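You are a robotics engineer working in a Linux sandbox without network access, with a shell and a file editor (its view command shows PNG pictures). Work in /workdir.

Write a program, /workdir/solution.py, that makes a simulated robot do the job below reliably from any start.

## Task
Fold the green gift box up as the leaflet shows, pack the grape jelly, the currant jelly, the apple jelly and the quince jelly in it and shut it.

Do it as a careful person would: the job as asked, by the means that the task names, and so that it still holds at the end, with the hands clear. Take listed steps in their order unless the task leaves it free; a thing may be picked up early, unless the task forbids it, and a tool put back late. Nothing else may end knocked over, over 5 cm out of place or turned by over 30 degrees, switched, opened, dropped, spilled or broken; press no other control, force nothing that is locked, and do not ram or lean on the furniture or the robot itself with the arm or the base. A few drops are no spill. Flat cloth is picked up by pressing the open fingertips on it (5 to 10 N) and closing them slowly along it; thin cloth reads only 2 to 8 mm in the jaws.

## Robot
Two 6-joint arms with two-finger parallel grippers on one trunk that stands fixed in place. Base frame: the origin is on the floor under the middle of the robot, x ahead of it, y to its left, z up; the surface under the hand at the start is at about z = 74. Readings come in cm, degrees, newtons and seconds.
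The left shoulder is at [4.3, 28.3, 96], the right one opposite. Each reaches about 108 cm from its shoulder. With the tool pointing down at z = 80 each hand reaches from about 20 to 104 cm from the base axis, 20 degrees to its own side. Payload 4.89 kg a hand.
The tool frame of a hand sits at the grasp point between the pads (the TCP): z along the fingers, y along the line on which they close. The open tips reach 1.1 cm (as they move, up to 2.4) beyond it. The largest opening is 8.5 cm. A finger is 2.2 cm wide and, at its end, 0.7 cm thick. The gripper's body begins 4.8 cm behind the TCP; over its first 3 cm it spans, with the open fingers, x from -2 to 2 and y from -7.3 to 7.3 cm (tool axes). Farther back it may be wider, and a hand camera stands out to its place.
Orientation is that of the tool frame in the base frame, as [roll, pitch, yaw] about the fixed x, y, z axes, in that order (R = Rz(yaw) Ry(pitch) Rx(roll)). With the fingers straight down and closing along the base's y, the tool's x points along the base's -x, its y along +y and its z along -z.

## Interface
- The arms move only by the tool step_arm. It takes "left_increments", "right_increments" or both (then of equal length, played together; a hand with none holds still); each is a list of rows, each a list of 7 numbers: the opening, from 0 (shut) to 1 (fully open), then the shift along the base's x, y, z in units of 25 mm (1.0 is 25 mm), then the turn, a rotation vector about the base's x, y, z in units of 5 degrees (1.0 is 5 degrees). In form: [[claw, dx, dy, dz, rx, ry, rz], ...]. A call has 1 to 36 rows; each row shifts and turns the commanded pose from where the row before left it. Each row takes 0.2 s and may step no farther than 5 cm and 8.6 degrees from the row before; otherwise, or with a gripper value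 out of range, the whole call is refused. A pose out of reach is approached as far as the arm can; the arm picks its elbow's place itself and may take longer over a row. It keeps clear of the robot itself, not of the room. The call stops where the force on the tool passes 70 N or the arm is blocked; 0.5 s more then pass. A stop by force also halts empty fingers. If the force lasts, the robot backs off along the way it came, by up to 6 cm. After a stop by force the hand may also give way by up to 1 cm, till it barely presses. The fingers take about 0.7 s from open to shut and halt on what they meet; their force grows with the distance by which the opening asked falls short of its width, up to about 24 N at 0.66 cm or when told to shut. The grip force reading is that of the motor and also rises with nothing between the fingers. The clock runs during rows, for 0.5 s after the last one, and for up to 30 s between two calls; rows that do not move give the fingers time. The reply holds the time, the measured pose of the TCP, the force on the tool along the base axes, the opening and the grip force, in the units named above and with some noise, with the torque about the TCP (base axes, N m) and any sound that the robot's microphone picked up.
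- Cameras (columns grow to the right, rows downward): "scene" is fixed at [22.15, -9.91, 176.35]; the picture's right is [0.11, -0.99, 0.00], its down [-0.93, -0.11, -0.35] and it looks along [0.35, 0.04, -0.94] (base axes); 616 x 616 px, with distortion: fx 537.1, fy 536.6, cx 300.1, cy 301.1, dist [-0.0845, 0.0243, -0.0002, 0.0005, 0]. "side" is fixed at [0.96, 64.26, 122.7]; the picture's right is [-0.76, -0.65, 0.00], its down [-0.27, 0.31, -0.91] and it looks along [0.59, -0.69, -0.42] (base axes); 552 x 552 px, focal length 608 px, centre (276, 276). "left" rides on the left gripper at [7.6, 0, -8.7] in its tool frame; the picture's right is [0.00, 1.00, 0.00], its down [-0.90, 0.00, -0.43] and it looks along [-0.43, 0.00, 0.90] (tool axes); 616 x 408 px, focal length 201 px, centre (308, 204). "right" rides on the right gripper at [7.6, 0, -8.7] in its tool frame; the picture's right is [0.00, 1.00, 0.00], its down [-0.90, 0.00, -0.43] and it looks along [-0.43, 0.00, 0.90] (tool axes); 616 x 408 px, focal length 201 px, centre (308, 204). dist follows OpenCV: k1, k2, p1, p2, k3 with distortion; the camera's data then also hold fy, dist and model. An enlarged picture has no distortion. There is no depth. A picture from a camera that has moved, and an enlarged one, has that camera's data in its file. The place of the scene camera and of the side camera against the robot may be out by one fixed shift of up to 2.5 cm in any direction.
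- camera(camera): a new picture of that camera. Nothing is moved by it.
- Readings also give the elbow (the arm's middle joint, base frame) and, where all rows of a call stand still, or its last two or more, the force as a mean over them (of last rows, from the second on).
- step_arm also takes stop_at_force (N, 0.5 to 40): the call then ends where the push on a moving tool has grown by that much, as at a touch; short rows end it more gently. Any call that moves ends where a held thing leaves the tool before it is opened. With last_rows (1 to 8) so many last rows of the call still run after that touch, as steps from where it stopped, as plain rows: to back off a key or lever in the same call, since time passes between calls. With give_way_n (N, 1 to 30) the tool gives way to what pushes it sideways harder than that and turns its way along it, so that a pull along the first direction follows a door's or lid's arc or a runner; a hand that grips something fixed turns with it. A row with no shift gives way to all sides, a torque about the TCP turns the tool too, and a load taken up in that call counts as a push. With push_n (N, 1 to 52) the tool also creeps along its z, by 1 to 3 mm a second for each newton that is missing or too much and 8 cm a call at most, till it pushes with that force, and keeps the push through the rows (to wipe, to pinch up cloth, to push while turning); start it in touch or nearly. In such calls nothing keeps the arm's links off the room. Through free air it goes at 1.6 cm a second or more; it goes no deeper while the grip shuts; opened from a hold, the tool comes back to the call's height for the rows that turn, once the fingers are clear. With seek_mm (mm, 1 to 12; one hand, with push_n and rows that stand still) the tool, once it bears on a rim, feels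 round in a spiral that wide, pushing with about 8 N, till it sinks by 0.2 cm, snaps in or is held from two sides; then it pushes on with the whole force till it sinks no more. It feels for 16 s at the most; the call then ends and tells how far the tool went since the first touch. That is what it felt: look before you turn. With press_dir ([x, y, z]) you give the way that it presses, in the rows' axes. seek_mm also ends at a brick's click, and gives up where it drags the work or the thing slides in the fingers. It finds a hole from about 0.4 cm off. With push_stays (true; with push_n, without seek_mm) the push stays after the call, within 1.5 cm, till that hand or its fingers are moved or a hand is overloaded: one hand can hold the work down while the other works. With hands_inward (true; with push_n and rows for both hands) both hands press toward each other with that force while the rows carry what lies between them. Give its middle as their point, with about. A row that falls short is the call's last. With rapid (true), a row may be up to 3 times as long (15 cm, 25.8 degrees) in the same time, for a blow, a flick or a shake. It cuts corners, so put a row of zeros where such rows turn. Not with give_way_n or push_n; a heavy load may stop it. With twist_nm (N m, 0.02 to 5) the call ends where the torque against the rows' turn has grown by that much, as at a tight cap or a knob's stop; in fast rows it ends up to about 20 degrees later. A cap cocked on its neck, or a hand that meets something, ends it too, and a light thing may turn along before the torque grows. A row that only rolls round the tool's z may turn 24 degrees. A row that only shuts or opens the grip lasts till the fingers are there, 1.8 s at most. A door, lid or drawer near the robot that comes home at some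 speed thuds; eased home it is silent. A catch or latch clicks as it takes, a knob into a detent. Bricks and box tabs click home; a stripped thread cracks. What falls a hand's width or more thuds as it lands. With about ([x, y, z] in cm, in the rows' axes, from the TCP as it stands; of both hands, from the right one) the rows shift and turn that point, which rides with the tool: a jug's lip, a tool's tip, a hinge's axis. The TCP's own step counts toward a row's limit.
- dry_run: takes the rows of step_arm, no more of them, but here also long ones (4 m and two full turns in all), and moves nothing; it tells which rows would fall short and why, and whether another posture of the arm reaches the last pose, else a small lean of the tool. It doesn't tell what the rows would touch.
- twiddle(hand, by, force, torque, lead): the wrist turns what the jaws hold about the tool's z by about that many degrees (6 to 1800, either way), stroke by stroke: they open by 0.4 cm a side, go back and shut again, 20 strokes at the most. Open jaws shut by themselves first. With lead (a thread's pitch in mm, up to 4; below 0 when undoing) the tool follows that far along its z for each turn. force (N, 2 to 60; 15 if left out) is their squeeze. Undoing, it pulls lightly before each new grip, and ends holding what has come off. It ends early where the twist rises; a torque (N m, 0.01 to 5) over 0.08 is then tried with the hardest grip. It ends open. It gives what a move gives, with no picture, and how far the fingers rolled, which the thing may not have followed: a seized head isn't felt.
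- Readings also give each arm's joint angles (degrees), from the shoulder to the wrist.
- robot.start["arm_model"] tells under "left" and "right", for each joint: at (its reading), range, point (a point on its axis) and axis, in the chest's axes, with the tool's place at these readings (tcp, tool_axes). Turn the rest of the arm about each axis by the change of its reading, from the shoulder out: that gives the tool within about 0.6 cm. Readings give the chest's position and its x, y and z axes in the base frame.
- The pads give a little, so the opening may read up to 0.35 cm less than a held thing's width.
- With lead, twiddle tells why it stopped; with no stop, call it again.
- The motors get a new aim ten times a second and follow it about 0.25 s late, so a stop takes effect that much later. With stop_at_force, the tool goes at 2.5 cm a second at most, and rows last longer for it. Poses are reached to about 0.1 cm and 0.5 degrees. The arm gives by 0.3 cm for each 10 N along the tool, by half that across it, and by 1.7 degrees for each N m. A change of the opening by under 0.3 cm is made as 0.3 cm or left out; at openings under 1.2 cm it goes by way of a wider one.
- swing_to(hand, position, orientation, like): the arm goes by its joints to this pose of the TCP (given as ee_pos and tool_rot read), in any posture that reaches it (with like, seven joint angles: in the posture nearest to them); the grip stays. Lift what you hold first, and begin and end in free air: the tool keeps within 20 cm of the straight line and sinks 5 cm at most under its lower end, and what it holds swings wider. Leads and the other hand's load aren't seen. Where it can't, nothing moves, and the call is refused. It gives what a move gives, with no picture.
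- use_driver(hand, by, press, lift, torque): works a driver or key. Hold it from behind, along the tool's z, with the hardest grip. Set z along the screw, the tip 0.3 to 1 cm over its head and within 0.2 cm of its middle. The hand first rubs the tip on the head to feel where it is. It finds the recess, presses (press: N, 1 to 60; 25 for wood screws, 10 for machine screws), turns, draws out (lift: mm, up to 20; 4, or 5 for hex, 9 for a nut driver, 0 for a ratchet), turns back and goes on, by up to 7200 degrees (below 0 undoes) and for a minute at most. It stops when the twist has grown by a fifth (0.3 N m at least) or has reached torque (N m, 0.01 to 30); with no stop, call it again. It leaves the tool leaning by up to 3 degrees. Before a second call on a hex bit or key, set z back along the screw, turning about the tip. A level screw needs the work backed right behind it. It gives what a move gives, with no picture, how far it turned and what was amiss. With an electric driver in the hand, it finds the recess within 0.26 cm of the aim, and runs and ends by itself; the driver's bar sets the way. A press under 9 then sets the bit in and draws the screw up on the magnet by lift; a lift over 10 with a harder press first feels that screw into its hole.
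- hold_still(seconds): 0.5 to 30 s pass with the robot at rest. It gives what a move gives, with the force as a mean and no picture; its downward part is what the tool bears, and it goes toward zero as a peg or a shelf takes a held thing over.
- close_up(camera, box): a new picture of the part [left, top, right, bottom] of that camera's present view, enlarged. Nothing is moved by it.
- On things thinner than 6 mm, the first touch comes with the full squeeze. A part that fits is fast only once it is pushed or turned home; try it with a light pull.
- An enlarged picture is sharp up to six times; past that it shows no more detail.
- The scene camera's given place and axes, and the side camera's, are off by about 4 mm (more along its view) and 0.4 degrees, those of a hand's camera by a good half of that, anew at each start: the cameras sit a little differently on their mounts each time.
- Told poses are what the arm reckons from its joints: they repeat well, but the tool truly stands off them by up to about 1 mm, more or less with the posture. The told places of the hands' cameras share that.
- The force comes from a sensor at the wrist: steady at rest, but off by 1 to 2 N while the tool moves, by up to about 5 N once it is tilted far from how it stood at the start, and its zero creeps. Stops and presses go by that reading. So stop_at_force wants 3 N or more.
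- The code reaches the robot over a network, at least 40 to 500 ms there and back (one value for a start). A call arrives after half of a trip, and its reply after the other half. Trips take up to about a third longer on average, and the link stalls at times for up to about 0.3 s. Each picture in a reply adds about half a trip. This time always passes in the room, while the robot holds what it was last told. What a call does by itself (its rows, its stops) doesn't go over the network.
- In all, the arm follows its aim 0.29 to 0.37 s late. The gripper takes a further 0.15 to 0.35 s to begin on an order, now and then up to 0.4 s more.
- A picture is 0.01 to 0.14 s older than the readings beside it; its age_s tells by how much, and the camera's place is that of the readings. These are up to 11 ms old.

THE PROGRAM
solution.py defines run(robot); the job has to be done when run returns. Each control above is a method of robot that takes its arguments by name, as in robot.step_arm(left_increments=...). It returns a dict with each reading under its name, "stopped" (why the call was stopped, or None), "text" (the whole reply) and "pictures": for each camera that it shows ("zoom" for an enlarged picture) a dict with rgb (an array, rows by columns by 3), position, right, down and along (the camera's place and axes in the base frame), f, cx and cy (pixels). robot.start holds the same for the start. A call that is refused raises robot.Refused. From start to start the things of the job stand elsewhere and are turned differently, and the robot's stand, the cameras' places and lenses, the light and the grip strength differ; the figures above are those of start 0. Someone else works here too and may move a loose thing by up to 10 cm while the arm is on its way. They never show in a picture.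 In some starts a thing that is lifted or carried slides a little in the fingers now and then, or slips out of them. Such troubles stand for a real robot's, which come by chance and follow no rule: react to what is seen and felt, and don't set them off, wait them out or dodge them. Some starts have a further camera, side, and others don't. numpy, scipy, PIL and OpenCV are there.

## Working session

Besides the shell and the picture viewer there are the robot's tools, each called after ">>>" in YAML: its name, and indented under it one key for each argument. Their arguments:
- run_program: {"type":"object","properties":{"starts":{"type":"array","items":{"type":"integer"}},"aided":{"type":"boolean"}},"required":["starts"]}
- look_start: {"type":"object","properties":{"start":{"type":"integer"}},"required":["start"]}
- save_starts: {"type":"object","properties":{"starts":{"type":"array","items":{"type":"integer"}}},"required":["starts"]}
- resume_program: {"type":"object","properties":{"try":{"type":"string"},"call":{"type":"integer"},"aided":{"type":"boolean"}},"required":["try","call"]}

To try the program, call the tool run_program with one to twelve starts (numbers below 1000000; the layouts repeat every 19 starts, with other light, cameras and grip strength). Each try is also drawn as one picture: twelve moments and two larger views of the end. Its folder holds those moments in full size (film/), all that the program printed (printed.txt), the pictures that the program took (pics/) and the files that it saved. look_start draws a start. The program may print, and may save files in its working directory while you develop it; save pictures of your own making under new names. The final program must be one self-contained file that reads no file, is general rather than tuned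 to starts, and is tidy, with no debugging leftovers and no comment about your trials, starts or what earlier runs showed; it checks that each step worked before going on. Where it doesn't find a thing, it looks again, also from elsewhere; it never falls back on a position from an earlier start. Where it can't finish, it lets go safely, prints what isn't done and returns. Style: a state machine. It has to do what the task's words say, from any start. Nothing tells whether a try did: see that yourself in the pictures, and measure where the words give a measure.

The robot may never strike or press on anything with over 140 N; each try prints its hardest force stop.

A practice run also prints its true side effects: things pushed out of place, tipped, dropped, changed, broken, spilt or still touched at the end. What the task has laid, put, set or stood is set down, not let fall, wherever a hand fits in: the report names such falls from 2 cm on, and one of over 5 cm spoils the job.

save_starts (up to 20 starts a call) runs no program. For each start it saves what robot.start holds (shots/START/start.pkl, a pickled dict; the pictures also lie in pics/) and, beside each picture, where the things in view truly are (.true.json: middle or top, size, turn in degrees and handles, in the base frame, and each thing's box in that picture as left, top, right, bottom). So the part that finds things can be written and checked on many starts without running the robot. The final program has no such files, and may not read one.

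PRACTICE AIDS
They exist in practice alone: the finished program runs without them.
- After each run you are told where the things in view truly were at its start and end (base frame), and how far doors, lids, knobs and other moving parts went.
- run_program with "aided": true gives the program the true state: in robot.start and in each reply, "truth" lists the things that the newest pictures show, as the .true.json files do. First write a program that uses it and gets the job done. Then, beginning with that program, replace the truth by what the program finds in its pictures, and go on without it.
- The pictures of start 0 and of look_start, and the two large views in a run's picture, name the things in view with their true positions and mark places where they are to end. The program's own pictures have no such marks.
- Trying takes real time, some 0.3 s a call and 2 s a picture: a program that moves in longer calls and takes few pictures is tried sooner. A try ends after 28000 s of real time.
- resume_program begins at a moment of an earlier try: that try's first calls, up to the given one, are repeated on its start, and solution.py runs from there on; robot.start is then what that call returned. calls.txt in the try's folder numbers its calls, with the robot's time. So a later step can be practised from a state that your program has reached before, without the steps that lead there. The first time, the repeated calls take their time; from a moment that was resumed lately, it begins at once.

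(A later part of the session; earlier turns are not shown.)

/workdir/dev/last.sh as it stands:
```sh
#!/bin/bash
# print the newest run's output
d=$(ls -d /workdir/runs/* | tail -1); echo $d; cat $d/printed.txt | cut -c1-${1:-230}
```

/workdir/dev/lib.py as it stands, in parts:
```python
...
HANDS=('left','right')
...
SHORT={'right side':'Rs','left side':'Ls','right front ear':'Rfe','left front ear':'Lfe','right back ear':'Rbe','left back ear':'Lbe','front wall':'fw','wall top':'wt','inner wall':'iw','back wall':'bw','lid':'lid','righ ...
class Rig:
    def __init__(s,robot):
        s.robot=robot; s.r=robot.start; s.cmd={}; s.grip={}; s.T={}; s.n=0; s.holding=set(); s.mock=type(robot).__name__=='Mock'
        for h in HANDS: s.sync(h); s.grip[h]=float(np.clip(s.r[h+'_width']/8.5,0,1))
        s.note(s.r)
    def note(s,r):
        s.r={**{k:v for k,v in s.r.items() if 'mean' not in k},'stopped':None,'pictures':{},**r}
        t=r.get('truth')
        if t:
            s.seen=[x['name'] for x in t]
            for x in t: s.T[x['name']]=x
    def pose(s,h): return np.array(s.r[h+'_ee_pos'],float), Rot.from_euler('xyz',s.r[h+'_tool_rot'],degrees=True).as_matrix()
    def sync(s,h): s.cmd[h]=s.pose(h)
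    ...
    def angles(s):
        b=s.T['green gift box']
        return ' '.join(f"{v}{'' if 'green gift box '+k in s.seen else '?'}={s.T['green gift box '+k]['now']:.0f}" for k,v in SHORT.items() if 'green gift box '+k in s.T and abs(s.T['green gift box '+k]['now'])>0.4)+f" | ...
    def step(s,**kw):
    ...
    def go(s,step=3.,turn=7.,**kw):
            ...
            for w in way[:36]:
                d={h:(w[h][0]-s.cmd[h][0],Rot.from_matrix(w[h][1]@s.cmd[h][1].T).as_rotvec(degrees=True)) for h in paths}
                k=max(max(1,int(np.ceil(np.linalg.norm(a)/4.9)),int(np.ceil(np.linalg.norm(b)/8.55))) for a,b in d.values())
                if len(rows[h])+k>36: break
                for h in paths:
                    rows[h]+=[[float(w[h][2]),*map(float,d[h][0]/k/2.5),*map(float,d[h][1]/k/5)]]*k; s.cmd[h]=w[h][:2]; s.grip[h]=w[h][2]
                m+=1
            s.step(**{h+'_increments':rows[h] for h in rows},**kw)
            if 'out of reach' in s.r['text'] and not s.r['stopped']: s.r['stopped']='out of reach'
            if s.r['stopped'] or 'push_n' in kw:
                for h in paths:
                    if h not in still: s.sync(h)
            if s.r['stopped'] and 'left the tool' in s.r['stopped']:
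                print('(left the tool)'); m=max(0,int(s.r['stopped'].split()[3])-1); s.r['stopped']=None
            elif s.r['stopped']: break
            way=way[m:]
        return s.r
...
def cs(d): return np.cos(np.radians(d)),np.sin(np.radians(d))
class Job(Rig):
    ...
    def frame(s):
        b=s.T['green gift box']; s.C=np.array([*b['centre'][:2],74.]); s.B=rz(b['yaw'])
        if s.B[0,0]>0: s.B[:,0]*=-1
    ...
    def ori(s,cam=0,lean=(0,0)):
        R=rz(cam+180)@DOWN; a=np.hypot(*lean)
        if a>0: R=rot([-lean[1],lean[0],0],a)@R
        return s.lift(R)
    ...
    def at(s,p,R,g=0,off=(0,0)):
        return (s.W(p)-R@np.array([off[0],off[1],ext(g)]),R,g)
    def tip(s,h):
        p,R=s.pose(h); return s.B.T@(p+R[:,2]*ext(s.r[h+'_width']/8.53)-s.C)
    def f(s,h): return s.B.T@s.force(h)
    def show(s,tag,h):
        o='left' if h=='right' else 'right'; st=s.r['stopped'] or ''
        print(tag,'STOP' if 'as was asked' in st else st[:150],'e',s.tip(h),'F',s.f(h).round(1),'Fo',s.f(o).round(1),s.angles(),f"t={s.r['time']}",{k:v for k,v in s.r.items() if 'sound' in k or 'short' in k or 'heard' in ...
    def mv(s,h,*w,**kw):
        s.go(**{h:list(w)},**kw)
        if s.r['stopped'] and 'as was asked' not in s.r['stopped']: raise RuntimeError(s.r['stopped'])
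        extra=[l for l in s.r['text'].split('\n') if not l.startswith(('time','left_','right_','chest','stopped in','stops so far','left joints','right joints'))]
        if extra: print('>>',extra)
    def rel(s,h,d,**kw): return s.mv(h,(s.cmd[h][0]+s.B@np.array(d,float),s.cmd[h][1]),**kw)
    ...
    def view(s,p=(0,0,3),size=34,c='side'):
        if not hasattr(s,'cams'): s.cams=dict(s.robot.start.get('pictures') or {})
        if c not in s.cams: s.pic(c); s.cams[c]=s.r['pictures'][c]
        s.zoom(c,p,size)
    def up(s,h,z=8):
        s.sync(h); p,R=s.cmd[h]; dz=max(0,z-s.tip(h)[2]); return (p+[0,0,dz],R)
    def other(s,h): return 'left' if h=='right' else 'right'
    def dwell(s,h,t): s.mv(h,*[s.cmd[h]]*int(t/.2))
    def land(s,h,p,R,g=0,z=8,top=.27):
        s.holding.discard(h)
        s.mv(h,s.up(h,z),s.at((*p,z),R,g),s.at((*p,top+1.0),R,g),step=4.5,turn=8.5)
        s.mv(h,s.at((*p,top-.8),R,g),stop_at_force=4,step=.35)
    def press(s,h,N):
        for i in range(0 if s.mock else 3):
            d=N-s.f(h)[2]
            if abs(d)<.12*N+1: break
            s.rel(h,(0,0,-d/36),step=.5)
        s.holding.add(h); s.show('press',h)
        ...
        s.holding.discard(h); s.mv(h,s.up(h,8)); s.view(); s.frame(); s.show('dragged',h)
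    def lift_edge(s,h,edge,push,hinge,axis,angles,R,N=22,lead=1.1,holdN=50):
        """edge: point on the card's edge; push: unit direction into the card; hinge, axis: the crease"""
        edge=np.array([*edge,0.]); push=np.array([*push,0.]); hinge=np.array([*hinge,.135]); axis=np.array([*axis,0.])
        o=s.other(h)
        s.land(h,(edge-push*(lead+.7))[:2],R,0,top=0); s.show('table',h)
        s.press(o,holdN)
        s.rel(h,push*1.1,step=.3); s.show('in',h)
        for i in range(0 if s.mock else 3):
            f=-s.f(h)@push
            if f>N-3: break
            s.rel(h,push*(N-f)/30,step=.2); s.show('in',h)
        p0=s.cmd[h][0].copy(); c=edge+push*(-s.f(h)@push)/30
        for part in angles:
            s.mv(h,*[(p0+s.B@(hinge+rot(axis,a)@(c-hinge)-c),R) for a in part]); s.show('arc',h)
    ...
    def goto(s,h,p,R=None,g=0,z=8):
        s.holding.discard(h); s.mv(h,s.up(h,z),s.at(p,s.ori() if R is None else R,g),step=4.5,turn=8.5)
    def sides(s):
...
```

>>> run_program:
  starts: [9]
  aided: true

```text
start 9: the program ran to its end; ended at 178 s after 70 calls; force stops 0; side effects: jelly box is still touched; picture: runs/016_start9/film.png
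truly, at the start (base frame, cm): green gift box middle [74.7, -4.5, 74.1], turned -177.0 degrees; grape jelly middle [65.4, 17.2, 76.0], turned 47.0 degrees; green gift box inside top [74.7, -4.7, 74.3], turned -177.0 degrees; currant jelly middle [86.6, -45.1, 76.0], turned -155.0 degrees; apple jelly middle [78.8, 20.2, 76.0], turned 85.0 degrees; quince jelly middle [82.4, -37.7, 76.0], turned 5.0 degrees; green gift box inner wall middle [74.0, 11.2, 74.1], turned to -0.0 degrees (shut 90.0, open 0.0); green gift box right front ear middle [63.1, 5.0, 74.1], turned to -0.0 degrees (shut 90.0, open 0.0); green gift box wall top middle [74.2, 8.3, 74.1], turned to -0.0 degrees (shut 90.0, open 0.0); green gift box lid flap middle [76.0, -32.9, 74.1], turned to 0.0 degrees (shut 90.0, open 0.0); green gift box front wall middle [74.3, 5.4, 74.1], turned to -0.0 degrees (shut 90.0, open 0.0); green gift box right lid wing middle [65.5, -24.7, 74.1], turned to 0.0 degrees (shut 90.0, open 0.0); green gift box lid middle [75.6, -23.9, 74.1], turned to 0.0 degrees (shut 90.0, open 0.0); yellow round brick middle [64.5, -60.7, 75.2], turned -86.0 degrees; green gift box right side middle [63.5, -5.0, 74.1], turned to -0.0 degrees (shut 90.0, open 0.0); green gift box left front ear middle [85.5, 6.0, 74.1], turned to -0.0 degrees (shut 90.0, open 0.0)
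truly, at the end (base frame, cm): green gift box middle [69.1, -3.2, 74.1], turned -178.0 degrees; grape jelly middle [65.4, 17.3, 76.0], turned 48.0 degrees; green gift box inside top [69.1, -3.4, 74.3], turned -178.0 degrees; currant jelly middle [86.6, -45.1, 76.0], turned -155.0 degrees; apple jelly middle [78.8, 20.2, 76.0], turned 85.0 degrees; quince jelly middle [82.4, -37.7, 76.0], turned 5.0 degrees; green gift box front wall middle [68.7, 6.8, 74.1], turned to -0.0 degrees (shut 90.0, open 0.0); green gift box right back ear middle [62.7, -11.1, 77.4], turned to 79.2 degrees (shut 90.0, open 0.0); green gift box left front ear middle [75.4, 4.7, 77.4], turned to 79.1 degrees (shut 90.0, open 0.0); green gift box right front ear middle [62.2, 4.2, 77.4], turned to 79.1 degrees (shut 90.0, open 0.0); green gift box left side middle [78.5, -2.8, 76.6], turned to 73.5 degrees (shut 90.0, open 0.0); green gift box wall top middle [68.6, 9.7, 74.2], turned to 0.3 degrees (shut 90.0, open 0.0); green gift box right side middle [59.7, -3.6, 76.6], turned to 73.4 degrees (shut 90.0, open 0.0); green gift box back wall middle [69.5, -13.2, 74.1], turned to 0.0 degrees (shut 90.0, open 0.0); green gift box left back ear middle [76.0, -10.5, 77.4], turned to 80.0 degrees (shut 90.0, open 0.0); green gift box inner wall middle [68.5, 12.5, 74.2], turned to 0.0 degrees (shut 90.0, open 0.0)
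truly, parts that move: green gift box inner wall turns from 90 (shut) to 0 (open) degrees: -0 at the start, -0 to -0 on the way, 0 at the end; green gift box right front ear turns from 90 (shut) to 0 (open) degrees: -0 at the start, -0 to 134.6 on the way, 79.1 at the end; green gift box wall top turns from 90 (shut) to 0 (open) degrees: -0 at the start, -0 to 0.4 on the way, 0.3 at the end; green gift box lid flap turns from 90 (shut) to 0 (open) degrees: 0 at the start, 0 to 0 on the way, 0 at the end; green gift box front wall turns from 90 (shut) to 0 (open) degrees: -0 at the start, -0 to 0.1 on the way, -0 at the end; green gift box right lid wing turns from 90 (shut) to 0 (open) degrees: 0 at the start, 0 to 0 on the way, 0 at the end; green gift box lid turns from 90 (shut) to 0 (open) degrees: 0 at the start, 0 to 0 on the way, -0 at the end; green gift box right side turns from 90 (shut) to 0 (open) degrees: -0 at the start, -0 to 132.6 on the way, 73.4 at the end
  1.7 46.7] Fo [-0.5 -0.5  0.8] Rs=78 | [69.0, -3.1, 74.1] -179.0 t0 t=70.9 
in  e [-14.53  -1.48   0.1 ] F [-4.2 -0.1  0.4] Fo [14.1  1.5 47. ] Rs=78 | [69.0, -3.1, 74.1] -179.0 t0 t=72.6 
in  e [-14.5   -1.51   0.36] F [-21.6   2.6   0.3] Fo [14.6  1.5 47.7] Rs=78 Ls=3 | [69.0, -3.1, 74.1] -179.0 t0 t=74.3 
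in  e [-14.46  -1.57   0.38] F [-25.    2.8   0.5] Fo [15.4  1.4 47.5] Rs=78 Ls=3 | [69.0, -3.1, 74.1] -179.0 t0 t=75.7 
arc  e [-13.93  -1.59   2.31] F [-18.8   0.8   5.3] Fo [15.3  1.3 47.4] Rs=78 Ls=26 | [68.9, -3.1, 74.1] -179.0 t0 t=77.8 
arc  e [-9.23 -1.61  5.2 ] F [-3.3 -0.7 10.6] Fo [13.8  1.2 46. ] Rs=78 Ls=92 | [68.9, -3.1, 74.1] -179.0 t0 t=80.3 
over  e [-7.28 -3.58  3.11] F [-4.6 -0.3  1.4] Fo [13.4  1.2 46.6] Rs=78 Ls=132 | [69.0, -3.1, 74.1] -179.0 t0 t=85.2 
done  e [-9.79 -3.58  7.97] F [ 0.1 -0.6 -0.4] Fo [11.4  0.6 46.4] Rs=78 Ls=78 | [69.0, -3.1, 74.1] -179.0 t0 t=95.9 
sides  e [-9.69 -3.58  7.97] F [ 0.1 -0.6 -0.4] Fo [11.4  0.6 46.4] Rs=78 Ls=78 | [69.0, -3.1, 74.1] -179.0 t0 t=95.9 
press  e [0.05 3.03 0.34] F [ 5.4  0.3 18.7] Fo [-0.6  0.   0.5] Rs=78 Ls=78 | [69.0, -3.1, 74.1] -178.0 t0 t=104.2 
ear  e [-4.73 -5.    1.49] F [-0.  -1.   0.4] Fo [ 6.2  2.  18.8] Rs=78 Ls=77 Lfe=135 | [69.0, -3.2, 74.1] -178.0 t0 t=109.6 
done  e [-4.28 -7.45  8.05] F [-0.4  0.1  0.4] Fo [ 5.2  1.7 18.7] Rs=78 Ls=73 Lfe=79 | [69.0, -3.2, 74.1] -178.0 t0 t=119.4 
ear  e [ 4.77 -5.04  1.43] F [-0.5 -0.2  1.8] Fo [ 5.1  2.  18.8] Rs=80 Ls=73 Rfe=135 Lfe=79 | [69.0, -3.2, 74.1] -178.0 t0 t=124.7 
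done  e [ 4.35 -7.53  8.01] F [0.2 0.3 0.2] Fo [ 4.5  1.7 18.7] Rs=73 Ls=73 Rfe=79 Lfe=79 | [69.1, -3.2, 74.1] -178.0 t0 t=134.5 
press  e [ 0.01 -1.93  0.34] F [ 5.1 -2.3 18.5] Fo [-0.  -0.3 -0.1] Rs=73 Ls=73 Rfe=79 Lfe=79 | [69.0, -3.2, 74.1] -178.0 t0 t=147.1 
ear  e [-4.89  5.04  1.37] F [0.7 0.1 0. ] Fo [ 4.7 -2.2 18.9] Rs=73 Ls=78 Rfe=79 Lfe=79 Lbe=135 | [69.1, -3.2, 74.1] -178.0 t0 t=152.5 
done  e [-4.4  7.5  7.9] F [-0.1 -0.4 -0.4] Fo [ 4.2 -2.  18.7] Rs=73 Ls=74 Rfe=79 Lfe=79 Lbe=80 | [69.1, -3.2, 74.1] -178.0 t0 t=162.3 
ear  e [4.73 5.02 1.4 ] F [0.1 0.6 0.3] Fo [ 2.3 -1.4 18.6] Rs=80 Ls=74 Rfe=79 Lfe=79 Rbe=135 Lbe=80 | [69.1, -3.2, 74.1] -178.0 t0 t=167.6 
done  e [4.34 7.45 8.03] F [-0.  -0.5 -0.4] Fo [ 2.  -1.7 18.6] Rs=73 Ls=74 Rfe=79 Lfe=79 Rbe=79 Lbe=80 | [69.1, -3.2, 74.1] -178.0 t0 t=177.4 
ears  e [-0.04 -1.93  0.34] F [ 2.  -1.7 18.6] Fo [-0.  -0.5 -0.4] Rs=73 Ls=74 Rfe=79 Lfe=79 Rbe=79 Lbe=80 | [69.1, -3.2, 74.1] -178.0 t0 t=177.4
```

```bash
cd /workdir; dev/last.sh 170 | head -20
```

```text
/workdir/runs/016_start9
press  e [-0.01  0.06  0.22] F [ 4.2 -3.  16.7] Fo [-0.1 -0.2 -0.2]  | [74.7, -4.5, 74.1] -177.0 t0 t=8.4 
(left the tool)
dragged  e [0.27 0.06 7.88] F [ 0.9 -0.   0. ] Fo [ 0.4 -0.  -0.1]  | [68.5, -3.1, 74.2] -178.0 t0 t=13.4 
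table STOP e [15.62 -1.55 -0.01] F [-0.6 -0.7  0.4] Fo [2.  0.1 0.3]  | [68.5, -3.1, 74.1] -178.0 t0 t=24.1 
press  e [-2.    1.56  0.28] F [15.2  1.9 44.4] Fo [-0.4 -0.8 -0.1]  | [68.6, -3.1, 74.1] -178.0 t0 t=28.0 
in  e [14.75 -1.52  0.01] F [ 4.6 -0.1  1.1] Fo [14.4  1.5 44.1]  | [68.6, -3.1, 74.1] -178.0 t0 t=29.7 
in  e [14.45 -1.58  0.02] F [14.6  0.2  3.4] Fo [ 6.   1.  41.5]  | [68.9, -3.1, 74.1] -179.0 t0 t=31.4 
in  e [14.18 -1.6   0.03] F [19.5 -4.4  4.5] Fo [ 1.2  3.2 42.6]  | [69.1, -3.2, 74.1] -179.0 t0 t=32.7 
in  e [14.1  -1.61 -0.  ] F [23.2 -4.3  5.3] Fo [-0.5  2.8 41.6]  | [69.2, -3.2, 74.1] -179.0 t0 t=34.0 
arc  e [13.75 -1.64  1.71] F [20.7 -3.6  2.7] Fo [-3.2  2.4 41.4] Rs=20 | [69.3, -3.2, 74.1] -179.0 t0 t=36.1 
arc  e [ 8.69 -1.56  4.56] F [ 2.8 -0.3  1.2] Fo [-2.9  2.3 42.1] Rs=95 | [69.3, -3.2, 74.1] -179.0 t0 t=38.6 
over  e [ 7.29 -3.47  3.05] F [ 3.1 -0.2  2.5] Fo [-2.7  1.8 41.6] Rs=132 | [69.3, -3.2, 74.1] -179.0 t0 t=43.5 
done  e [ 9.77 -3.49  7.99] F [-0.6  0.  -0.1] Fo [-2.5  2.3 42.4] Rs=78 | [69.3, -3.1, 74.1] -179.0 t0 t=54.2 
table STOP e [-15.55  -1.47   0.01] F [-0.4 -0.7  1.2] Fo [ 1.5 -0.1  0. ] Rs=78 | [69.0, -3.1, 74.2] -179.0 t0 t=67.0 
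press  e [1.91 1.5  0.28] F [14.3  1.7 46.7] Fo [-0.5 -0.5  0.8] Rs=78 | [69.0, -3.1, 74.1] -179.0 t0 t=70.9 
in  e [-14.53  -1.48   0.1 ] F [-4.2 -0.1  0.4] Fo [14.1  1.5 47. ] Rs=78 | [69.0, -3.1, 74.1] -179.0 t0 t=72.6 
in  e [-14.5   -1.51   0.36] F [-21.6   2.6   0.3] Fo [14.6  1.5 47.7] Rs=78 Ls=3 | [69.0, -3.1, 74.1] -179.0 t0 t=74.3 
in  e [-14.46  -1.57   0.38] F [-25.    2.8   0.5] Fo [15.4  1.4 47.5] Rs=78 Ls=3 | [69.0, -3.1, 74.1] -179.0 t0 t=75.7 
arc  e [-13.93  -1.59   2.31] F [-18.8   0.8   5.3] Fo [15.3  1.3 47.4] Rs=78 Ls=26 | [68.9, -3.1, 74.1] -179.0 t0 t=77.8 
```

```bash
cd /workdir
python3 - <<'E'
s=open('/workdir/dev/lib.py').read()
s=s.replace("        s.sync(h); p,R=s.cmd[h]; dz=max(0,z-s.tip(h)[2]); return (p+[0,0,dz],R)","        p,R=s.pose(h); dz=max(0,z-s.tip(h)[2]); return (p+[0,0,dz],R)")
s=s.replace("""            if 'out of reach' in s.r['text']""","""            for h in HANDS:
                if h not in paths: s.sync(h)
            if 'out of reach' in s.r['text']""")
s=s.replace("""s.at((*p,top+1.0),R,g),step=4.5,turn=8.5)
""","""s.at((*p,top+1.6),R,g),step=4.5,turn=8.5); s.sync(h)
""").replace("s.mv(h,s.at((*p,top-.8),R,g),stop_at_force=4,step=.35)","s.mv(h,s.at((*p,top+.7),R,g),s.at((*p,top-.8),R,g),stop_at_force=4,step=.4)")
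s=s.replace("s.at(p,s.ori() if R is None else R,g),step=4.5,turn=8.5)","s.at(p,s.ori() if R is None else R,g),step=4.5,turn=8.5); s.sync(h)")
s=s.replace("s.rel(h,(0,0,-d/36),step=.5)","s.rel(h,(d*.012,0,-d/34),step=.5)")
s=s.replace("N=22,lead=1.1,holdN=50)","N=22,lead=1.1,holdN=50,aim=None)")
s=s.replace("""        s.rel(h,push*1.1,step=.3); s.show('in',h)
""","""        s.rel(h,push*1.1+[0,0,-.08],step=.3); s.show('in',h)
        if aim is not None: push=np.array([*aim,0.])-edge; push/=np.linalg.norm(push)
""").replace("s.rel(h,push*(N-f)/30,step=.2)","s.rel(h,(push+[0,0,-.4*max(0,push[0])])*(N-f)/30,step=.2)")
open('/workdir/dev/lib.py','w').write(s)
E
cat > dev/e11.py <<'E'
def run(robot):
    g=Job(robot); F,L=g.F,g.L
    g.goto(L,(0,12,8),g.ori(0,(0,30)))
    g.goto(F,(0,-12,8),g.ori(0,(0,-30))); g.goto(F,(11,-12,8)); g.view(); g.frame()
    g.land(L,(-5,-4.5),g.ori(0,(0,30)))
    g.lift_edge(F,(8.85,-11.7),(-1,0),(0,-7.41),(-1,0),[(3,6),(10,14),(19,25),(32,40),(48,57),(66,)],g.ori(0),N=24,aim=(-5,-4.5))
    g.view(); g.dwell(F,6); g.rel(F,(2,0,0)); g.view(); g.show('out',F)
E
cat dev/lib.py dev/e11.py > solution.py; python3 dev/mock.py 9 69 -3 180
```

```text
calls 16 time 32
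```

>>> resume_program:
  try: "016_start9"
  call: 70
  aided: true

```text
start 9: the program ran to its end; ended at 217 s after 24 calls; force stops 0; side effects: jelly box is still touched; picture: runs/017_start9/film.png
truly, at the start (base frame, cm): green gift box middle [74.7, -4.5, 74.1], turned -177.0 degrees; grape jelly middle [65.4, 17.2, 76.0], turned 47.0 degrees; green gift box inside top [74.7, -4.7, 74.3], turned -177.0 degrees; currant jelly middle [86.6, -45.1, 76.0], turned -155.0 degrees; apple jelly middle [78.8, 20.2, 76.0], turned 85.0 degrees; quince jelly middle [82.4, -37.7, 76.0], turned 5.0 degrees; green gift box inner wall middle [74.0, 11.2, 74.1], turned to -0.0 degrees (shut 90.0, open 0.0); green gift box right front ear middle [63.1, 5.0, 74.1], turned to -0.0 degrees (shut 90.0, open 0.0); green gift box wall top middle [74.2, 8.3, 74.1], turned to -0.0 degrees (shut 90.0, open 0.0); green gift box lid flap middle [76.0, -32.9, 74.1], turned to 0.0 degrees (shut 90.0, open 0.0); green gift box front wall middle [74.3, 5.4, 74.1], turned to -0.0 degrees (shut 90.0, open 0.0); green gift box right lid wing middle [65.5, -24.7, 74.1], turned to 0.0 degrees (shut 90.0, open 0.0); green gift box lid middle [75.6, -23.9, 74.1], turned to 0.0 degrees (shut 90.0, open 0.0); yellow round brick middle [64.5, -60.7, 75.2], turned -86.0 degrees; green gift box right side middle [63.5, -5.0, 74.1], turned to -0.0 degrees (shut 90.0, open 0.0); green gift box left front ear middle [85.5, 6.0, 74.1], turned to -0.0 degrees (shut 90.0, open 0.0)
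truly, at the end (base frame, cm): green gift box middle [68.9, -3.2, 74.1], turned -178.0 degrees; grape jelly middle [65.4, 17.3, 76.0], turned 48.0 degrees; green gift box inside top [68.9, -3.4, 74.3], turned -178.0 degrees; currant jelly middle [86.6, -45.1, 76.0], turned -155.0 degrees; apple jelly middle [78.8, 20.2, 76.0], turned 85.0 degrees; quince jelly middle [82.4, -37.7, 76.0], turned 5.0 degrees; green gift box left front ear middle [75.2, 4.7, 77.4], turned to 79.1 degrees (shut 90.0, open 0.0); green gift box right front ear middle [62.0, 4.2, 77.4], turned to 79.1 degrees (shut 90.0, open 0.0); green gift box left side middle [78.3, -2.8, 76.6], turned to 73.5 degrees (shut 90.0, open 0.0); green gift box front wall middle [68.6, 6.8, 74.3], turned to 3.7 degrees (shut 90.0, open 0.0); green gift box right side middle [59.5, -3.5, 76.6], turned to 73.4 degrees (shut 90.0, open 0.0); green gift box left back ear middle [75.9, -10.5, 77.4], turned to 80.0 degrees (shut 90.0, open 0.0); green gift box wall top middle [68.4, 9.7, 74.5], turned to 0.3 degrees (shut 90.0, open 0.0); green gift box inner wall middle [68.3, 12.5, 74.7], turned to 0.0 degrees (shut 90.0, open 0.0); green gift box back wall middle [69.3, -13.2, 74.1], turned to 0.0 degrees (shut 90.0, open 0.0); green gift box right back ear middle [62.5, -11.0, 77.4], turned to 79.1 degrees (shut 90.0, open 0.0)
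truly, parts that move: green gift box inner wall turns from 90 (shut) to 0 (open) degrees: -0 at the start, -0 to -0 on the way, 0 at the end; green gift box right front ear turns from 90 (shut) to 0 (open) degrees: -0 at the start, -0 to 134.6 on the way, 79.1 at the end; green gift box wall top turns from 90 (shut) to 0 (open) degrees: -0 at the start, -0 to 0.4 on the way, 0.3 at the end; green gift box lid flap turns from 90 (shut) to 0 (open) degrees: 0 at the start, 0 to 0 on the way, 0 at the end; green gift box front wall turns from 90 (shut) to 0 (open) degrees: -0 at the start, -0 to 16.3 on the way, 3.7 at the end; green gift box right lid wing turns from 90 (shut) to 0 (open) degrees: 0 at the start, 0 to 0 on the way, 0 at the end; green gift box lid turns from 90 (shut) to 0 (open) degrees: 0 at the start, 0 to 0 on the way, -0 at the end; green gift box right side turns from 90 (shut) to 0 (open) degrees: -0 at the start, -0 to 132.6 on the way, 73.4 at the end
table STOP e [ 10.67 -11.68  -0.02] F [-0.3 -0.3  1.5] Fo [1.8 0.1 0.3] Rs=73 Ls=74 Rfe=79 Lfe=79 Rbe=79 Lbe=80 | [69.0, -3.2, 74.1] -178.0 t0 t=192.4 
press  e [-4.98 -4.49  0.3 ] F [-14.1  -2.3  43.7] Fo [-0.5 -0.2  0.3] Rs=73 Ls=74 Rfe=79 Lfe=79 Rbe=79 Lbe=80 | [69.0, -3.2, 74.1] -178.0 t0 t=196.5 
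in  e [  9.94 -11.7   -0.02] F [10.4 -0.8  4.4] Fo [-14.5  -1.7  43.4] Rs=73 Ls=74 Rfe=79 Lfe=79 Rbe=79 Lbe=80 | [69.0, -3.2, 74.1] -178.0 t0 t=198.2 
in  e [  9.93 -11.7   -0.01] F [21.7 -7.1  7.7] Fo [-14.8  -1.7  43.2] Rs=73 Ls=74 Rfe=79 Lfe=79 Rbe=79 Lbe=80 | [69.0, -3.2, 74.1] -178.0 t0 t=199.7 
arc  e [  9.91 -11.64   0.11] F [16.6 -5.4 -0.5] Fo [-14.3  -1.5  43.4] Rs=73 Ls=74 Rfe=79 Lfe=79 Rbe=79 Lbe=80 fw=1 | [69.0, -3.2, 74.1] -178.0 t0 t=201.0 
arc  e [  9.92 -11.61   0.55] F [16.7 -5.  -2.2] Fo [-14.4  -1.3  43.5] Rs=73 Ls=74 Rfe=79 Lfe=79 Rbe=79 Lbe=80 fw=7 | [69.0, -3.2, 74.1] -178.0 t0 t=202.3 
arc  e [  9.93 -11.35   1.28] F [15.2 -5.7 -2.9] Fo [-13.9  -1.1  43.6] Rs=73 Ls=74 Rfe=79 Lfe=79 Rbe=79 Lbe=80 fw=16 | [69.0, -3.2, 74.1] -178.0 t0 t=203.6 
arc  e [  9.22 -10.64   2.49] F [-0.8  0.   0.3] Fo [-13.3  -1.6  44.5] Rs=73 Ls=74 Rfe=79 Lfe=79 Rbe=79 Lbe=80 fw=4 | [69.0, -3.2, 74.1] -178.0 t0 t=204.9 
arc  e [ 9.16 -9.77  3.26] F [-0.  -1.4 -0.3] Fo [-13.   -1.1  44.6] Rs=73 Ls=74 Rfe=79 Lfe=79 Rbe=79 Lbe=80 fw=4 | [69.0, -3.2, 74.1] -178.0 t0 t=207.2 
arc  e [ 9.2  -9.27  3.53] F [-1.  -1.5  0.2] Fo [-12.8  -1.7  43.8] Rs=73 Ls=74 Rfe=79 Lfe=79 Rbe=79 Lbe=80 fw=4 | [69.0, -3.2, 74.1] -178.0 t0 t=208.3 
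out  e [11.11 -9.3   3.59] F [-0.4 -0.2  0.3] Fo [-11.1  -0.9  44.8] Rs=73 Ls=74 Rfe=79 Lfe=79 Rbe=79 Lbe=80 fw=4 | [68.9, -3.2, 74.1] -178.0 t0 t=216.6
```

```bash
cd /workdir; python3 - <<'E'
s=open('/workdir/dev/lib.py').read()
s=s.replace("(d*.012,0,-d/34)","(d*.0065,0,-d/34)")
s=s.replace("p0=s.cmd[h][0].copy(); c=","p0=s.cmd[h][0]+[0,0,s.f(h)[2]/30]; c=")
s=s.replace("""return ' '.join(f"{v}{'' if""","""return ' '.join(f"{v}{'' if""").replace("if 'green gift box '+k in s.T and abs(","if v not in s.quiet and 'green gift box '+k in s.T and abs(").replace("class Rig:\n","class Rig:\n    quiet=()\n")
open('/workdir/dev/lib.py','w').write(s)
E
cat > dev/e11.py <<'E'
def run(robot):
    g=Job(robot); F,L=g.F,g.L; g.quiet=('Rs','Ls','Rfe','Lfe','Rbe','Lbe')
    g.goto(L,(0,12,8),g.ori(0,(0,30)))
    g.goto(F,(0,-12,8),g.ori(0,(0,-30))); g.goto(F,(11,-12,8)); g.view(); g.frame()
    g.land(L,(-5,-4.5),g.ori(0,(0,30)))
    g.lift_edge(F,(8.85,-11.7),(-1,0),(0,-7.41),(-1,0),[np.arange(a,a+10,1.25)+1.25 for a in range(0,70,10)],g.ori(0),N=28,aim=(-5,-4.5))
    g.view(); g.dwell(F,6); g.rel(F,(2,0,0)); g.view(); g.show('out',F)
E
cat dev/lib.py dev/e11.py > solution.py
```

```text
(no output)
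```

>>> resume_program:
  try: "016_start9"
  call: 70
  aided: true

```text
start 9: the program ran to its end; ended at 227 s after 25 calls; force stops 0; side effects: jelly box is still touched; picture: runs/018_start9/film.png
truly, at the start (base frame, cm): green gift box middle [74.7, -4.5, 74.1], turned -177.0 degrees; grape jelly middle [65.4, 17.2, 76.0], turned 47.0 degrees; green gift box inside top [74.7, -4.7, 74.3], turned -177.0 degrees; currant jelly middle [86.6, -45.1, 76.0], turned -155.0 degrees; apple jelly middle [78.8, 20.2, 76.0], turned 85.0 degrees; quince jelly middle [82.4, -37.7, 76.0], turned 5.0 degrees; green gift box inner wall middle [74.0, 11.2, 74.1], turned to -0.0 degrees (shut 90.0, open 0.0); green gift box right front ear middle [63.1, 5.0, 74.1], turned to -0.0 degrees (shut 90.0, open 0.0); green gift box wall top middle [74.2, 8.3, 74.1], turned to -0.0 degrees (shut 90.0, open 0.0); green gift box lid flap middle [76.0, -32.9, 74.1], turned to 0.0 degrees (shut 90.0, open 0.0); green gift box front wall middle [74.3, 5.4, 74.1], turned to -0.0 degrees (shut 90.0, open 0.0); green gift box right lid wing middle [65.5, -24.7, 74.1], turned to 0.0 degrees (shut 90.0, open 0.0); green gift box lid middle [75.6, -23.9, 74.1], turned to 0.0 degrees (shut 90.0, open 0.0); yellow round brick middle [64.5, -60.7, 75.2], turned -86.0 degrees; green gift box right side middle [63.5, -5.0, 74.1], turned to -0.0 degrees (shut 90.0, open 0.0); green gift box left front ear middle [85.5, 6.0, 74.1], turned to -0.0 degrees (shut 90.0, open 0.0)
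truly, at the end (base frame, cm): green gift box middle [69.1, -3.2, 74.1], turned -178.0 degrees; grape jelly middle [65.4, 17.3, 76.0], turned 48.0 degrees; green gift box inside top [69.1, -3.3, 74.3], turned -178.0 degrees; currant jelly middle [86.6, -45.1, 76.0], turned -155.0 degrees; apple jelly middle [78.8, 20.2, 76.0], turned 85.0 degrees; quince jelly middle [82.4, -37.7, 76.0], turned 5.0 degrees; green gift box left front ear middle [75.5, 4.7, 77.4], turned to 79.1 degrees (shut 90.0, open 0.0); green gift box right front ear middle [62.2, 4.2, 77.4], turned to 79.1 degrees (shut 90.0, open 0.0); green gift box left side middle [78.5, -2.9, 76.6], turned to 73.5 degrees (shut 90.0, open 0.0); green gift box front wall middle [68.8, 6.8, 74.4], turned to 6.5 degrees (shut 90.0, open 0.0); green gift box right side middle [59.7, -3.5, 76.6], turned to 73.4 degrees (shut 90.0, open 0.0); green gift box wall top middle [68.7, 9.7, 74.8], turned to 0.3 degrees (shut 90.0, open 0.0); green gift box left back ear middle [76.0, -10.5, 77.4], turned to 80.0 degrees (shut 90.0, open 0.0); green gift box inner wall middle [68.6, 12.5, 75.1], turned to 0.0 degrees (shut 90.0, open 0.0); green gift box back wall middle [69.4, -13.1, 74.1], turned to 0.0 degrees (shut 90.0, open 0.0); green gift box right back ear middle [62.7, -11.0, 77.4], turned to 79.2 degrees (shut 90.0, open 0.0)
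truly, parts that move: green gift box inner wall turns from 90 (shut) to 0 (open) degrees: -0 at the start, -0 to -0 on the way, 0 at the end; green gift box right front ear turns from 90 (shut) to 0 (open) degrees: -0 at the start, -0 to 79.1 on the way, 79.1 at the end; green gift box wall top turns from 90 (shut) to 0 (open) degrees: -0 at the start, -0 to 0.3 on the way, 0.3 at the end; green gift box lid flap turns from 90 (shut) to 0 (open) degrees: 0 at the start, 0 to 0 on the way, 0 at the end; green gift box front wall turns from 90 (shut) to 0 (open) degrees: -0 at the start, -0 to 24.2 on the way, 6.5 at the end; green gift box right lid wing turns from 90 (shut) to 0 (open) degrees: 0 at the start, 0 to 0 on the way, 0 at the end; green gift box lid turns from 90 (shut) to 0 (open) degrees: 0 at the start, 0 to 0 on the way, 0 at the end; green gift box right side turns from 90 (shut) to 0 (open) degrees: -0 at the start, -0 to 73.4 on the way, 73.4 at the end
table STOP e [ 10.62 -11.71  -0.  ] F [-0.9 -0.1  1.4] Fo [ 2.1 -0.1  1.1]  | [69.0, -3.2, 74.1] -178.0 t0 t=192.3 
press  e [-4.94 -4.54  0.3 ] F [-1.9 -0.1 44.2] Fo [-0.9 -0.1  0.5]  | [69.0, -3.2, 74.1] -178.0 t0 t=196.3 
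in  e [  9.89 -11.72  -0.02] F [ 6.1 -0.5  2.3] Fo [-2.1 -0.4 43.8]  | [69.0, -3.2, 74.1] -178.0 t0 t=198.0 
in  e [  9.84 -11.69  -0.01] F [ 23.6 -10.3   7.7] Fo [-3.8  0.2 43.2]  | [69.1, -3.2, 74.1] -178.0 t0 t=199.7 
arc  e [  9.78 -11.51   0.6 ] F [18.1 -5.8 -1.4] Fo [-3.6  2.4 43.2] fw=8 | [69.1, -3.2, 74.1] -178.0 t0 t=202.6 
arc  e [  9.76 -11.42   1.12] F [18.5 -5.8 -3. ] Fo [-4.   2.2 43.5] fw=14 | [69.1, -3.2, 74.1] -178.0 t0 t=205.1 
arc  e [  9.71 -11.06   1.82] F [15.8 -5.1 -2.9] Fo [-4.2  2.3 43.3] fw=24 | [69.1, -3.2, 74.1] -178.0 t0 t=207.6 
arc  e [  8.94 -10.53   2.67] F [-0.1 -0.3  0.1] Fo [-3.4  2.1 44.2] fw=6 | [69.1, -3.2, 74.1] -178.0 t0 t=211.0 
arc  e [  8.98 -10.07   3.15] F [0.1 0.2 0. ] Fo [-3.5  2.1 43.8] fw=6 | [69.1, -3.2, 74.1] -178.0 t0 t=213.5 
arc  e [ 9.01 -9.55  3.55] F [-0.4 -0.5  0. ] Fo [-3.5  1.9 43.7] fw=6 | [69.1, -3.2, 74.1] -178.0 t0 t=216.0 
arc  e [ 9.07 -8.93  3.84] F [ 0.3 -0.7  0.7] Fo [-3.3  2.  44. ] fw=6 | [69.1, -3.2, 74.1] -178.0 t0 t=218.5 
out  e [11.01 -8.94  3.89] F [-0.7 -0.2 -0.1] Fo [-3.1  1.8 43.9] fw=6 | [69.1, -3.2, 74.1] -178.0 t0 t=226.8
```

```bash
cd /workdir
cat > dev/e12.py <<'E'
def run(robot):
    g=Job(robot); F,L=g.F,g.L; g.quiet=('Rs','Ls','Rfe','Lfe','Rbe','Lbe')
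    g.goto(L,(0,12,8),g.ori(0,(0,30)))
    g.goto(F,(0,-12,8),g.ori(0,(0,-30))); R=g.ori(-90); g.goto(F,(0,-20,8),R); g.view(); g.frame()
    g.land(L,(0,-1),g.ori(0,(0,30))); g.press(L,35)
    g.land(F,(0,-18.15-1.1-.6),R,top=0); g.show('table',F)
    g.rel(F,(0,.8,0),step=.3); g.show('in',F)
    for i in range(3):
        f=-g.f(F)[1]
        if abs(f-8.5)<1: break
        g.rel(F,(0,(8.5-f)/33,0),step=.2); g.show('in',F)
    p0=g.cmd[F][0]+[0,0,g.f(F)[2]/30]; corr=0
    for a0 in range(0,32,4):
        g.mv(F,*[(p0+g.B@[0,10.6*(1-cs(a)[0])*1.2+corr,10.6*cs(a)[1]],R) for a in a0+np.arange(1,5)]); g.show(f'arc{a0+4}',F)
        if a0<16: corr+=np.clip((8.5+g.f(F)[1])/33,-.1,.1)
    g.view()
E
cat dev/lib.py dev/e12.py > solution.py; python3 dev/mock.py 9 69 -3 180
```

```text
calls 19 time 35
```

>>> resume_program:
  try: "016_start9"
  call: 70
  aided: true

```text
start 9: the program ran to its end; ended at 216 s after 25 calls; force stops 0; side effects: jelly box is still touched; picture: runs/019_start9/film.png
truly, at the start (base frame, cm): green gift box middle [74.7, -4.5, 74.1], turned -177.0 degrees; grape jelly middle [65.4, 17.2, 76.0], turned 47.0 degrees; green gift box inside top [74.7, -4.7, 74.3], turned -177.0 degrees; currant jelly middle [86.6, -45.1, 76.0], turned -155.0 degrees; apple jelly middle [78.8, 20.2, 76.0], turned 85.0 degrees; quince jelly middle [82.4, -37.7, 76.0], turned 5.0 degrees; green gift box inner wall middle [74.0, 11.2, 74.1], turned to -0.0 degrees (shut 90.0, open 0.0); green gift box right front ear middle [63.1, 5.0, 74.1], turned to -0.0 degrees (shut 90.0, open 0.0); green gift box wall top middle [74.2, 8.3, 74.1], turned to -0.0 degrees (shut 90.0, open 0.0); green gift box lid flap middle [76.0, -32.9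, 74.1], turned to 0.0 degrees (shut 90.0, open 0.0); green gift box front wall middle [74.3, 5.4, 74.1], turned to -0.0 degrees (shut 90.0, open 0.0); green gift box right lid wing middle [65.5, -24.7, 74.1], turned to 0.0 degrees (shut 90.0, open 0.0); green gift box lid middle [75.6, -23.9, 74.1], turned to 0.0 degrees (shut 90.0, open 0.0); yellow round brick middle [64.5, -60.7, 75.2], turned -86.0 degrees; green gift box right side middle [63.5, -5.0, 74.1], turned to -0.0 degrees (shut 90.0, open 0.0); green gift box left front ear middle [85.5, 6.0, 74.1], turned to -0.0 degrees (shut 90.0, open 0.0)
truly, at the end (base frame, cm): green gift box middle [69.1, -3.2, 74.1], turned -178.0 degrees; grape jelly middle [65.3, 18.3, 76.0], turned 43.0 degrees; green gift box inside top [69.1, -3.3, 74.3], turned -178.0 degrees; currant jelly middle [86.6, -45.1, 76.0], turned -155.0 degrees; apple jelly middle [78.8, 20.2, 76.0], turned 85.0 degrees; quince jelly middle [82.4, -37.7, 76.0], turned 5.0 degrees; green gift box right side middle [59.7, -3.5, 76.6], turned to 73.4 degrees (shut 90.0, open 0.0); green gift box left side middle [78.5, -2.8, 76.6], turned to 73.5 degrees (shut 90.0, open 0.0); green gift box right back ear middle [62.7, -11.0, 77.4], turned to 79.1 degrees (shut 90.0, open 0.0); green gift box left back ear middle [76.1, -10.4, 77.4], turned to 80.0 degrees (shut 90.0, open 0.0); green gift box back wall middle [69.5, -13.1, 74.1], turned to 0.0 degrees (shut 90.0, open 0.0); green gift box right front ear middle [62.2, 4.2, 77.4], turned to 79.1 degrees (shut 90.0, open 0.0); green gift box left front ear middle [75.4, 4.7, 77.4], turned to 79.1 degrees (shut 90.0, open 0.0); green gift box front wall middle [68.7, 6.8, 74.1], turned to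 -0.0 degrees (shut 90.0, open 0.0); green gift box inner wall middle [68.5, 12.5, 74.2], turned to 0.0 degrees (shut 90.0, open 0.0); green gift box wall top middle [68.6, 9.7, 74.2], turned to 0.1 degrees (shut 90.0, open 0.0)
truly, parts that move: green gift box inner wall turns from 90 (shut) to 0 (open) degrees: -0 at the start, -0 to -0 on the way, 0 at the end; green gift box right front ear turns from 90 (shut) to 0 (open) degrees: -0 at the start, -0 to 79.1 on the way, 79.1 at the end; green gift box wall top turns from 90 (shut) to 0 (open) degrees: -0 at the start, -0 to 0.3 on the way, 0.1 at the end; green gift box lid flap turns from 90 (shut) to 0 (open) degrees: 0 at the start, 0 to 0 on the way, 0 at the end; green gift box front wall turns from 90 (shut) to 0 (open) degrees: -0 at the start, -0 to -0 on the way, -0 at the end; green gift box right lid wing turns from 90 (shut) to 0 (open) degrees: 0 at the start, 0 to 0 on the way, 0 at the end; green gift box lid turns from 90 (shut) to 0 (open) degrees: 0 at the start, 0 to 0 on the way, -0 at the end; green gift box right side turns from 90 (shut) to 0 (open) degrees: -0 at the start, -0 to 73.4 on the way, 73.4 at the end
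press  e [-0.01 -1.02  0.3 ] F [ 0.8 -0.1 31.2] Fo [-0.2 -0.4  0.3]  | [69.0, -3.2, 74.1] -178.0 t0 t=193.7 
table STOP e [ -0.54 -19.76   3.32] F [-0.8 -0.8  4.5] Fo [4.2 0.2 6. ]  | [69.1, -3.2, 74.1] -178.0 t0 t=196.6 
in  e [ -0.4  -19.03   3.42] F [-2.4 -1.5  6.4] Fo [3.9 0.7 5.7]  | [69.1, -3.2, 74.1] -178.0 t0 t=198.1 
in  e [ -0.41 -18.83   3.46] F [-2.3 -2.   6.1] Fo [3.6 0.4 5.7]  | [69.1, -3.2, 74.1] -178.0 t0 t=199.4 
in  e [ -0.4  -18.56   3.46] F [-2.5 -1.6  5.5] Fo [3.7 0.8 5.6]  | [69.1, -3.2, 74.1] -178.0 t0 t=200.5 
in  e [ -0.41 -18.34   3.44] F [-2.6 -1.4  5.7] Fo [3.9 0.6 5.2]  | [69.1, -3.2, 74.1] -178.0 t0 t=201.8 
arc4  e [ -0.24 -18.37   4.14] F [-0.4 -0.8  0.5] Fo [3.9 0.4 5.3]  | [69.1, -3.2, 74.1] -178.0 t0 t=203.5 
arc8  e [ -0.26 -18.1    4.83] F [-0.8 -0.1  0. ] Fo [3.4 0.3 5.6]  | [69.1, -3.2, 74.1] -178.0 t0 t=205.2 
arc12  e [ -0.24 -17.93   5.58] F [ 0.2 -0.   0. ] Fo [3.7 0.1 5.5]  | [69.1, -3.2, 74.1] -178.0 t0 t=206.9 
arc16  e [ -0.29 -17.5    6.32] F [-0.9 -0.7  0.4] Fo [3.6 0.2 5.2]  | [69.1, -3.2, 74.1] -178.0 t0 t=208.6 
arc20  e [ -0.26 -17.24   7.02] F [-0.2 -0.3  0.1] Fo [ 3.3 -0.   5.3]  | [69.1, -3.2, 74.1] -178.0 t0 t=210.3 
arc24  e [ -0.29 -16.86   7.67] F [-0.2  0.1  0.2] Fo [ 3.8 -0.   5.6]  | [69.1, -3.2, 74.1] -178.0 t0 t=212.0 
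arc28  e [ -0.26 -16.49   8.37] F [-0.4 -0.8 -0.2] Fo [3.6 0.1 5.3]  | [69.1, -3.2, 74.1] -178.0 t0 t=213.7 
arc32  e [ -0.24 -16.     9.  ] F [ 0.1 -0.  -0.4] Fo [3.4 0.5 5.6]  | [69.1, -3.2, 74.1] -178.0 t0 t=215.4
```

```bash
cd /workdir
sed -i 's/; g.press(L,35)//; s/g.land(F,(0,-18.15-1.1-.6),R,top=0); /g.land(F,(-1.4,-18.15-1.1-.6),R,top=0); g.press(L,35); /; s/g.land(L,(0,-1)/g.land(L,(-1.4,-1)/' dev/e12.py; cat dev/lib.py dev/e12.py > solution.py
```

```text
(no output)
```

>>> resume_program:
  try: "016_start9"
  call: 70
  aided: true

```text
start 9: the program ran to its end; ended at 216 s after 23 calls; force stops 0; side effects: jelly box is still touched; picture: runs/020_start9/film.png
truly, at the start (base frame, cm): green gift box middle [74.7, -4.5, 74.1], turned -177.0 degrees; grape jelly middle [65.4, 17.2, 76.0], turned 47.0 degrees; green gift box inside top [74.7, -4.7, 74.3], turned -177.0 degrees; currant jelly middle [86.6, -45.1, 76.0], turned -155.0 degrees; apple jelly middle [78.8, 20.2, 76.0], turned 85.0 degrees; quince jelly middle [82.4, -37.7, 76.0], turned 5.0 degrees; green gift box inner wall middle [74.0, 11.2, 74.1], turned to -0.0 degrees (shut 90.0, open 0.0); green gift box right front ear middle [63.1, 5.0, 74.1], turned to -0.0 degrees (shut 90.0, open 0.0); green gift box wall top middle [74.2, 8.3, 74.1], turned to -0.0 degrees (shut 90.0, open 0.0); green gift box lid flap middle [76.0, -32.9, 74.1], turned to 0.0 degrees (shut 90.0, open 0.0); green gift box front wall middle [74.3, 5.4, 74.1], turned to -0.0 degrees (shut 90.0, open 0.0); green gift box right lid wing middle [65.5, -24.7, 74.1], turned to 0.0 degrees (shut 90.0, open 0.0); green gift box lid middle [75.6, -23.9, 74.1], turned to 0.0 degrees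 (shut 90.0, open 0.0); yellow round brick middle [64.5, -60.7, 75.2], turned -86.0 degrees; green gift box right side middle [63.5, -5.0, 74.1], turned to -0.0 degrees (shut 90.0, open 0.0); green gift box left front ear middle [85.5, 6.0, 74.1], turned to -0.0 degrees (shut 90.0, open 0.0)
truly, at the end (base frame, cm): green gift box middle [69.0, -3.2, 74.1], turned -178.0 degrees; grape jelly middle [65.4, 17.3, 76.0], turned 48.0 degrees; green gift box inside top [69.0, -3.4, 74.3], turned -178.0 degrees; currant jelly middle [86.6, -45.1, 76.0], turned -155.0 degrees; apple jelly middle [78.8, 20.2, 76.0], turned 85.0 degrees; quince jelly middle [82.4, -37.7, 76.0], turned 5.0 degrees; green gift box inner wall middle [68.4, 12.5, 74.2], turned to -0.1 degrees (shut 90.0, open 0.0); green gift box left side middle [78.4, -2.8, 76.6], turned to 73.5 degrees (shut 90.0, open 0.0); green gift box wall top middle [68.5, 9.7, 74.2], turned to -0.2 degrees (shut 90.0, open 0.0); green gift box left back ear middle [76.0, -10.5, 77.4], turned to 80.0 degrees (shut 90.0, open 0.0); green gift box left front ear middle [75.4, 4.7, 77.4], turned to 79.1 degrees (shut 90.0, open 0.0); green gift box back wall middle [69.4, -13.2, 74.1], turned to 0.0 degrees (shut 90.0, open 0.0); green gift box front wall middle [68.7, 6.8, 74.2], turned to 0.2 degrees (shut 90.0, open 0.0); green gift box right side middle [59.7, -3.5, 76.6], turned to 73.4 degrees (shut 90.0, open 0.0); green gift box right back ear middle [62.6, -11.0, 77.4], turned to 79.2 degrees (shut 90.0, open 0.0); green gift box right front ear middle [62.1, 4.2, 77.4], turned to 79.1 degrees (shut 90.0, open 0.0)
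truly, parts that move: green gift box inner wall turns from 90 (shut) to 0 (open) degrees: -0 at the start, -0.1 to 7.9 on the way, -0.1 at the end; green gift box right front ear turns from 90 (shut) to 0 (open) degrees: -0 at the start, -0 to 79.1 on the way, 79.1 at the end; green gift box wall top turns from 90 (shut) to 0 (open) degrees: -0 at the start, -0.2 to 8.6 on the way, -0.2 at the end; green gift box lid flap turns from 90 (shut) to 0 (open) degrees: 0 at the start, 0 to 0 on the way, 0 at the end; green gift box front wall turns from 90 (shut) to 0 (open) degrees: -0 at the start, -0 to 7.4 on the way, 0.2 at the end; green gift box right lid wing turns from 90 (shut) to 0 (open) degrees: 0 at the start, 0 to 0 on the way, 0 at the end; green gift box lid turns from 90 (shut) to 0 (open) degrees: 0 at the start, 0 to 0 on the way, 0 at the end; green gift box right side turns from 90 (shut) to 0 (open) degrees: -0 at the start, -0 to 73.4 on the way, 73.4 at the end
press  e [-1.4  -0.96  0.31] F [-0.7 -0.4 31.5] Fo [-1.   0.1  1.4]  | [69.1, -3.2, 74.1] -178.0 t0 t=198.6 
table  e [ -1.35 -19.81   0.05] F [-1.   0.1  1.4] Fo [-0.7 -0.4 31.5]  | [69.1, -3.2, 74.1] -178.0 t0 t=198.6 
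in  e [ -1.34 -19.2    0.02] F [ 0.7 -5.9  0. ] Fo [-0.7 -0.5 31.4]  | [69.1, -3.2, 74.1] -178.0 t0 t=200.1 
in  e [ -1.34 -19.19   0.02] F [ 0.8 -9.4 -0.2] Fo [-0.6 -0.3 31.4]  | [69.1, -3.2, 74.1] -178.0 t0 t=201.2 
arc4  e [ -1.33 -19.18   0.64] F [ 0.  -7.6  0.1] Fo [-0.8  0.5 31.4] fw=2 wt=1 iw=1 | [69.1, -3.2, 74.1] -178.0 t0 t=202.9 
arc8  e [ -1.32 -19.08   1.37] F [ 0.4 -7.1 -0.5] Fo [-0.3  0.1 31.5] fw=4 wt=3 iw=3 | [69.0, -3.2, 74.1] -178.0 t0 t=204.6 
arc12  e [ -1.36 -18.94   2.11] F [-1.5 -9.4  0.1] Fo [-0.7  0.1 31.7] fw=5 wt=6 iw=6 | [69.0, -3.2, 74.1] -178.0 t0 t=206.3 
arc16  e [ -1.33 -18.71   2.91] F [ 0.8 -8.4  1.1] Fo [-0.6  0.1 31.7] fw=7 wt=9 iw=8 | [69.0, -3.2, 74.1] -178.0 t0 t=208.0 
arc20  e [ -1.35 -18.13   3.61] F [-0.1 -0.4  0. ] Fo [-0.3  0.2 31.7]  | [69.0, -3.2, 74.1] -178.0 t0 t=209.7 
arc24  e [ -1.36 -17.77   4.24] F [-0.2 -0.4 -0.1] Fo [-0.2  0.  31.5]  | [69.0, -3.2, 74.1] -178.0 t0 t=212.3 
arc28  e [ -1.35 -17.35   4.91] F [ 0.3 -0.9  0. ] Fo [-0.5  0.  31.6]  | [69.0, -3.2, 74.1] -178.0 t0 t=214.0 
arc32  e [ -1.33 -16.89   5.57] F [-0.1 -0.5 -0.1] Fo [ 0.2  0.1 32.2]  | [69.0, -3.2, 74.1] -178.0 t0 t=215.7
```

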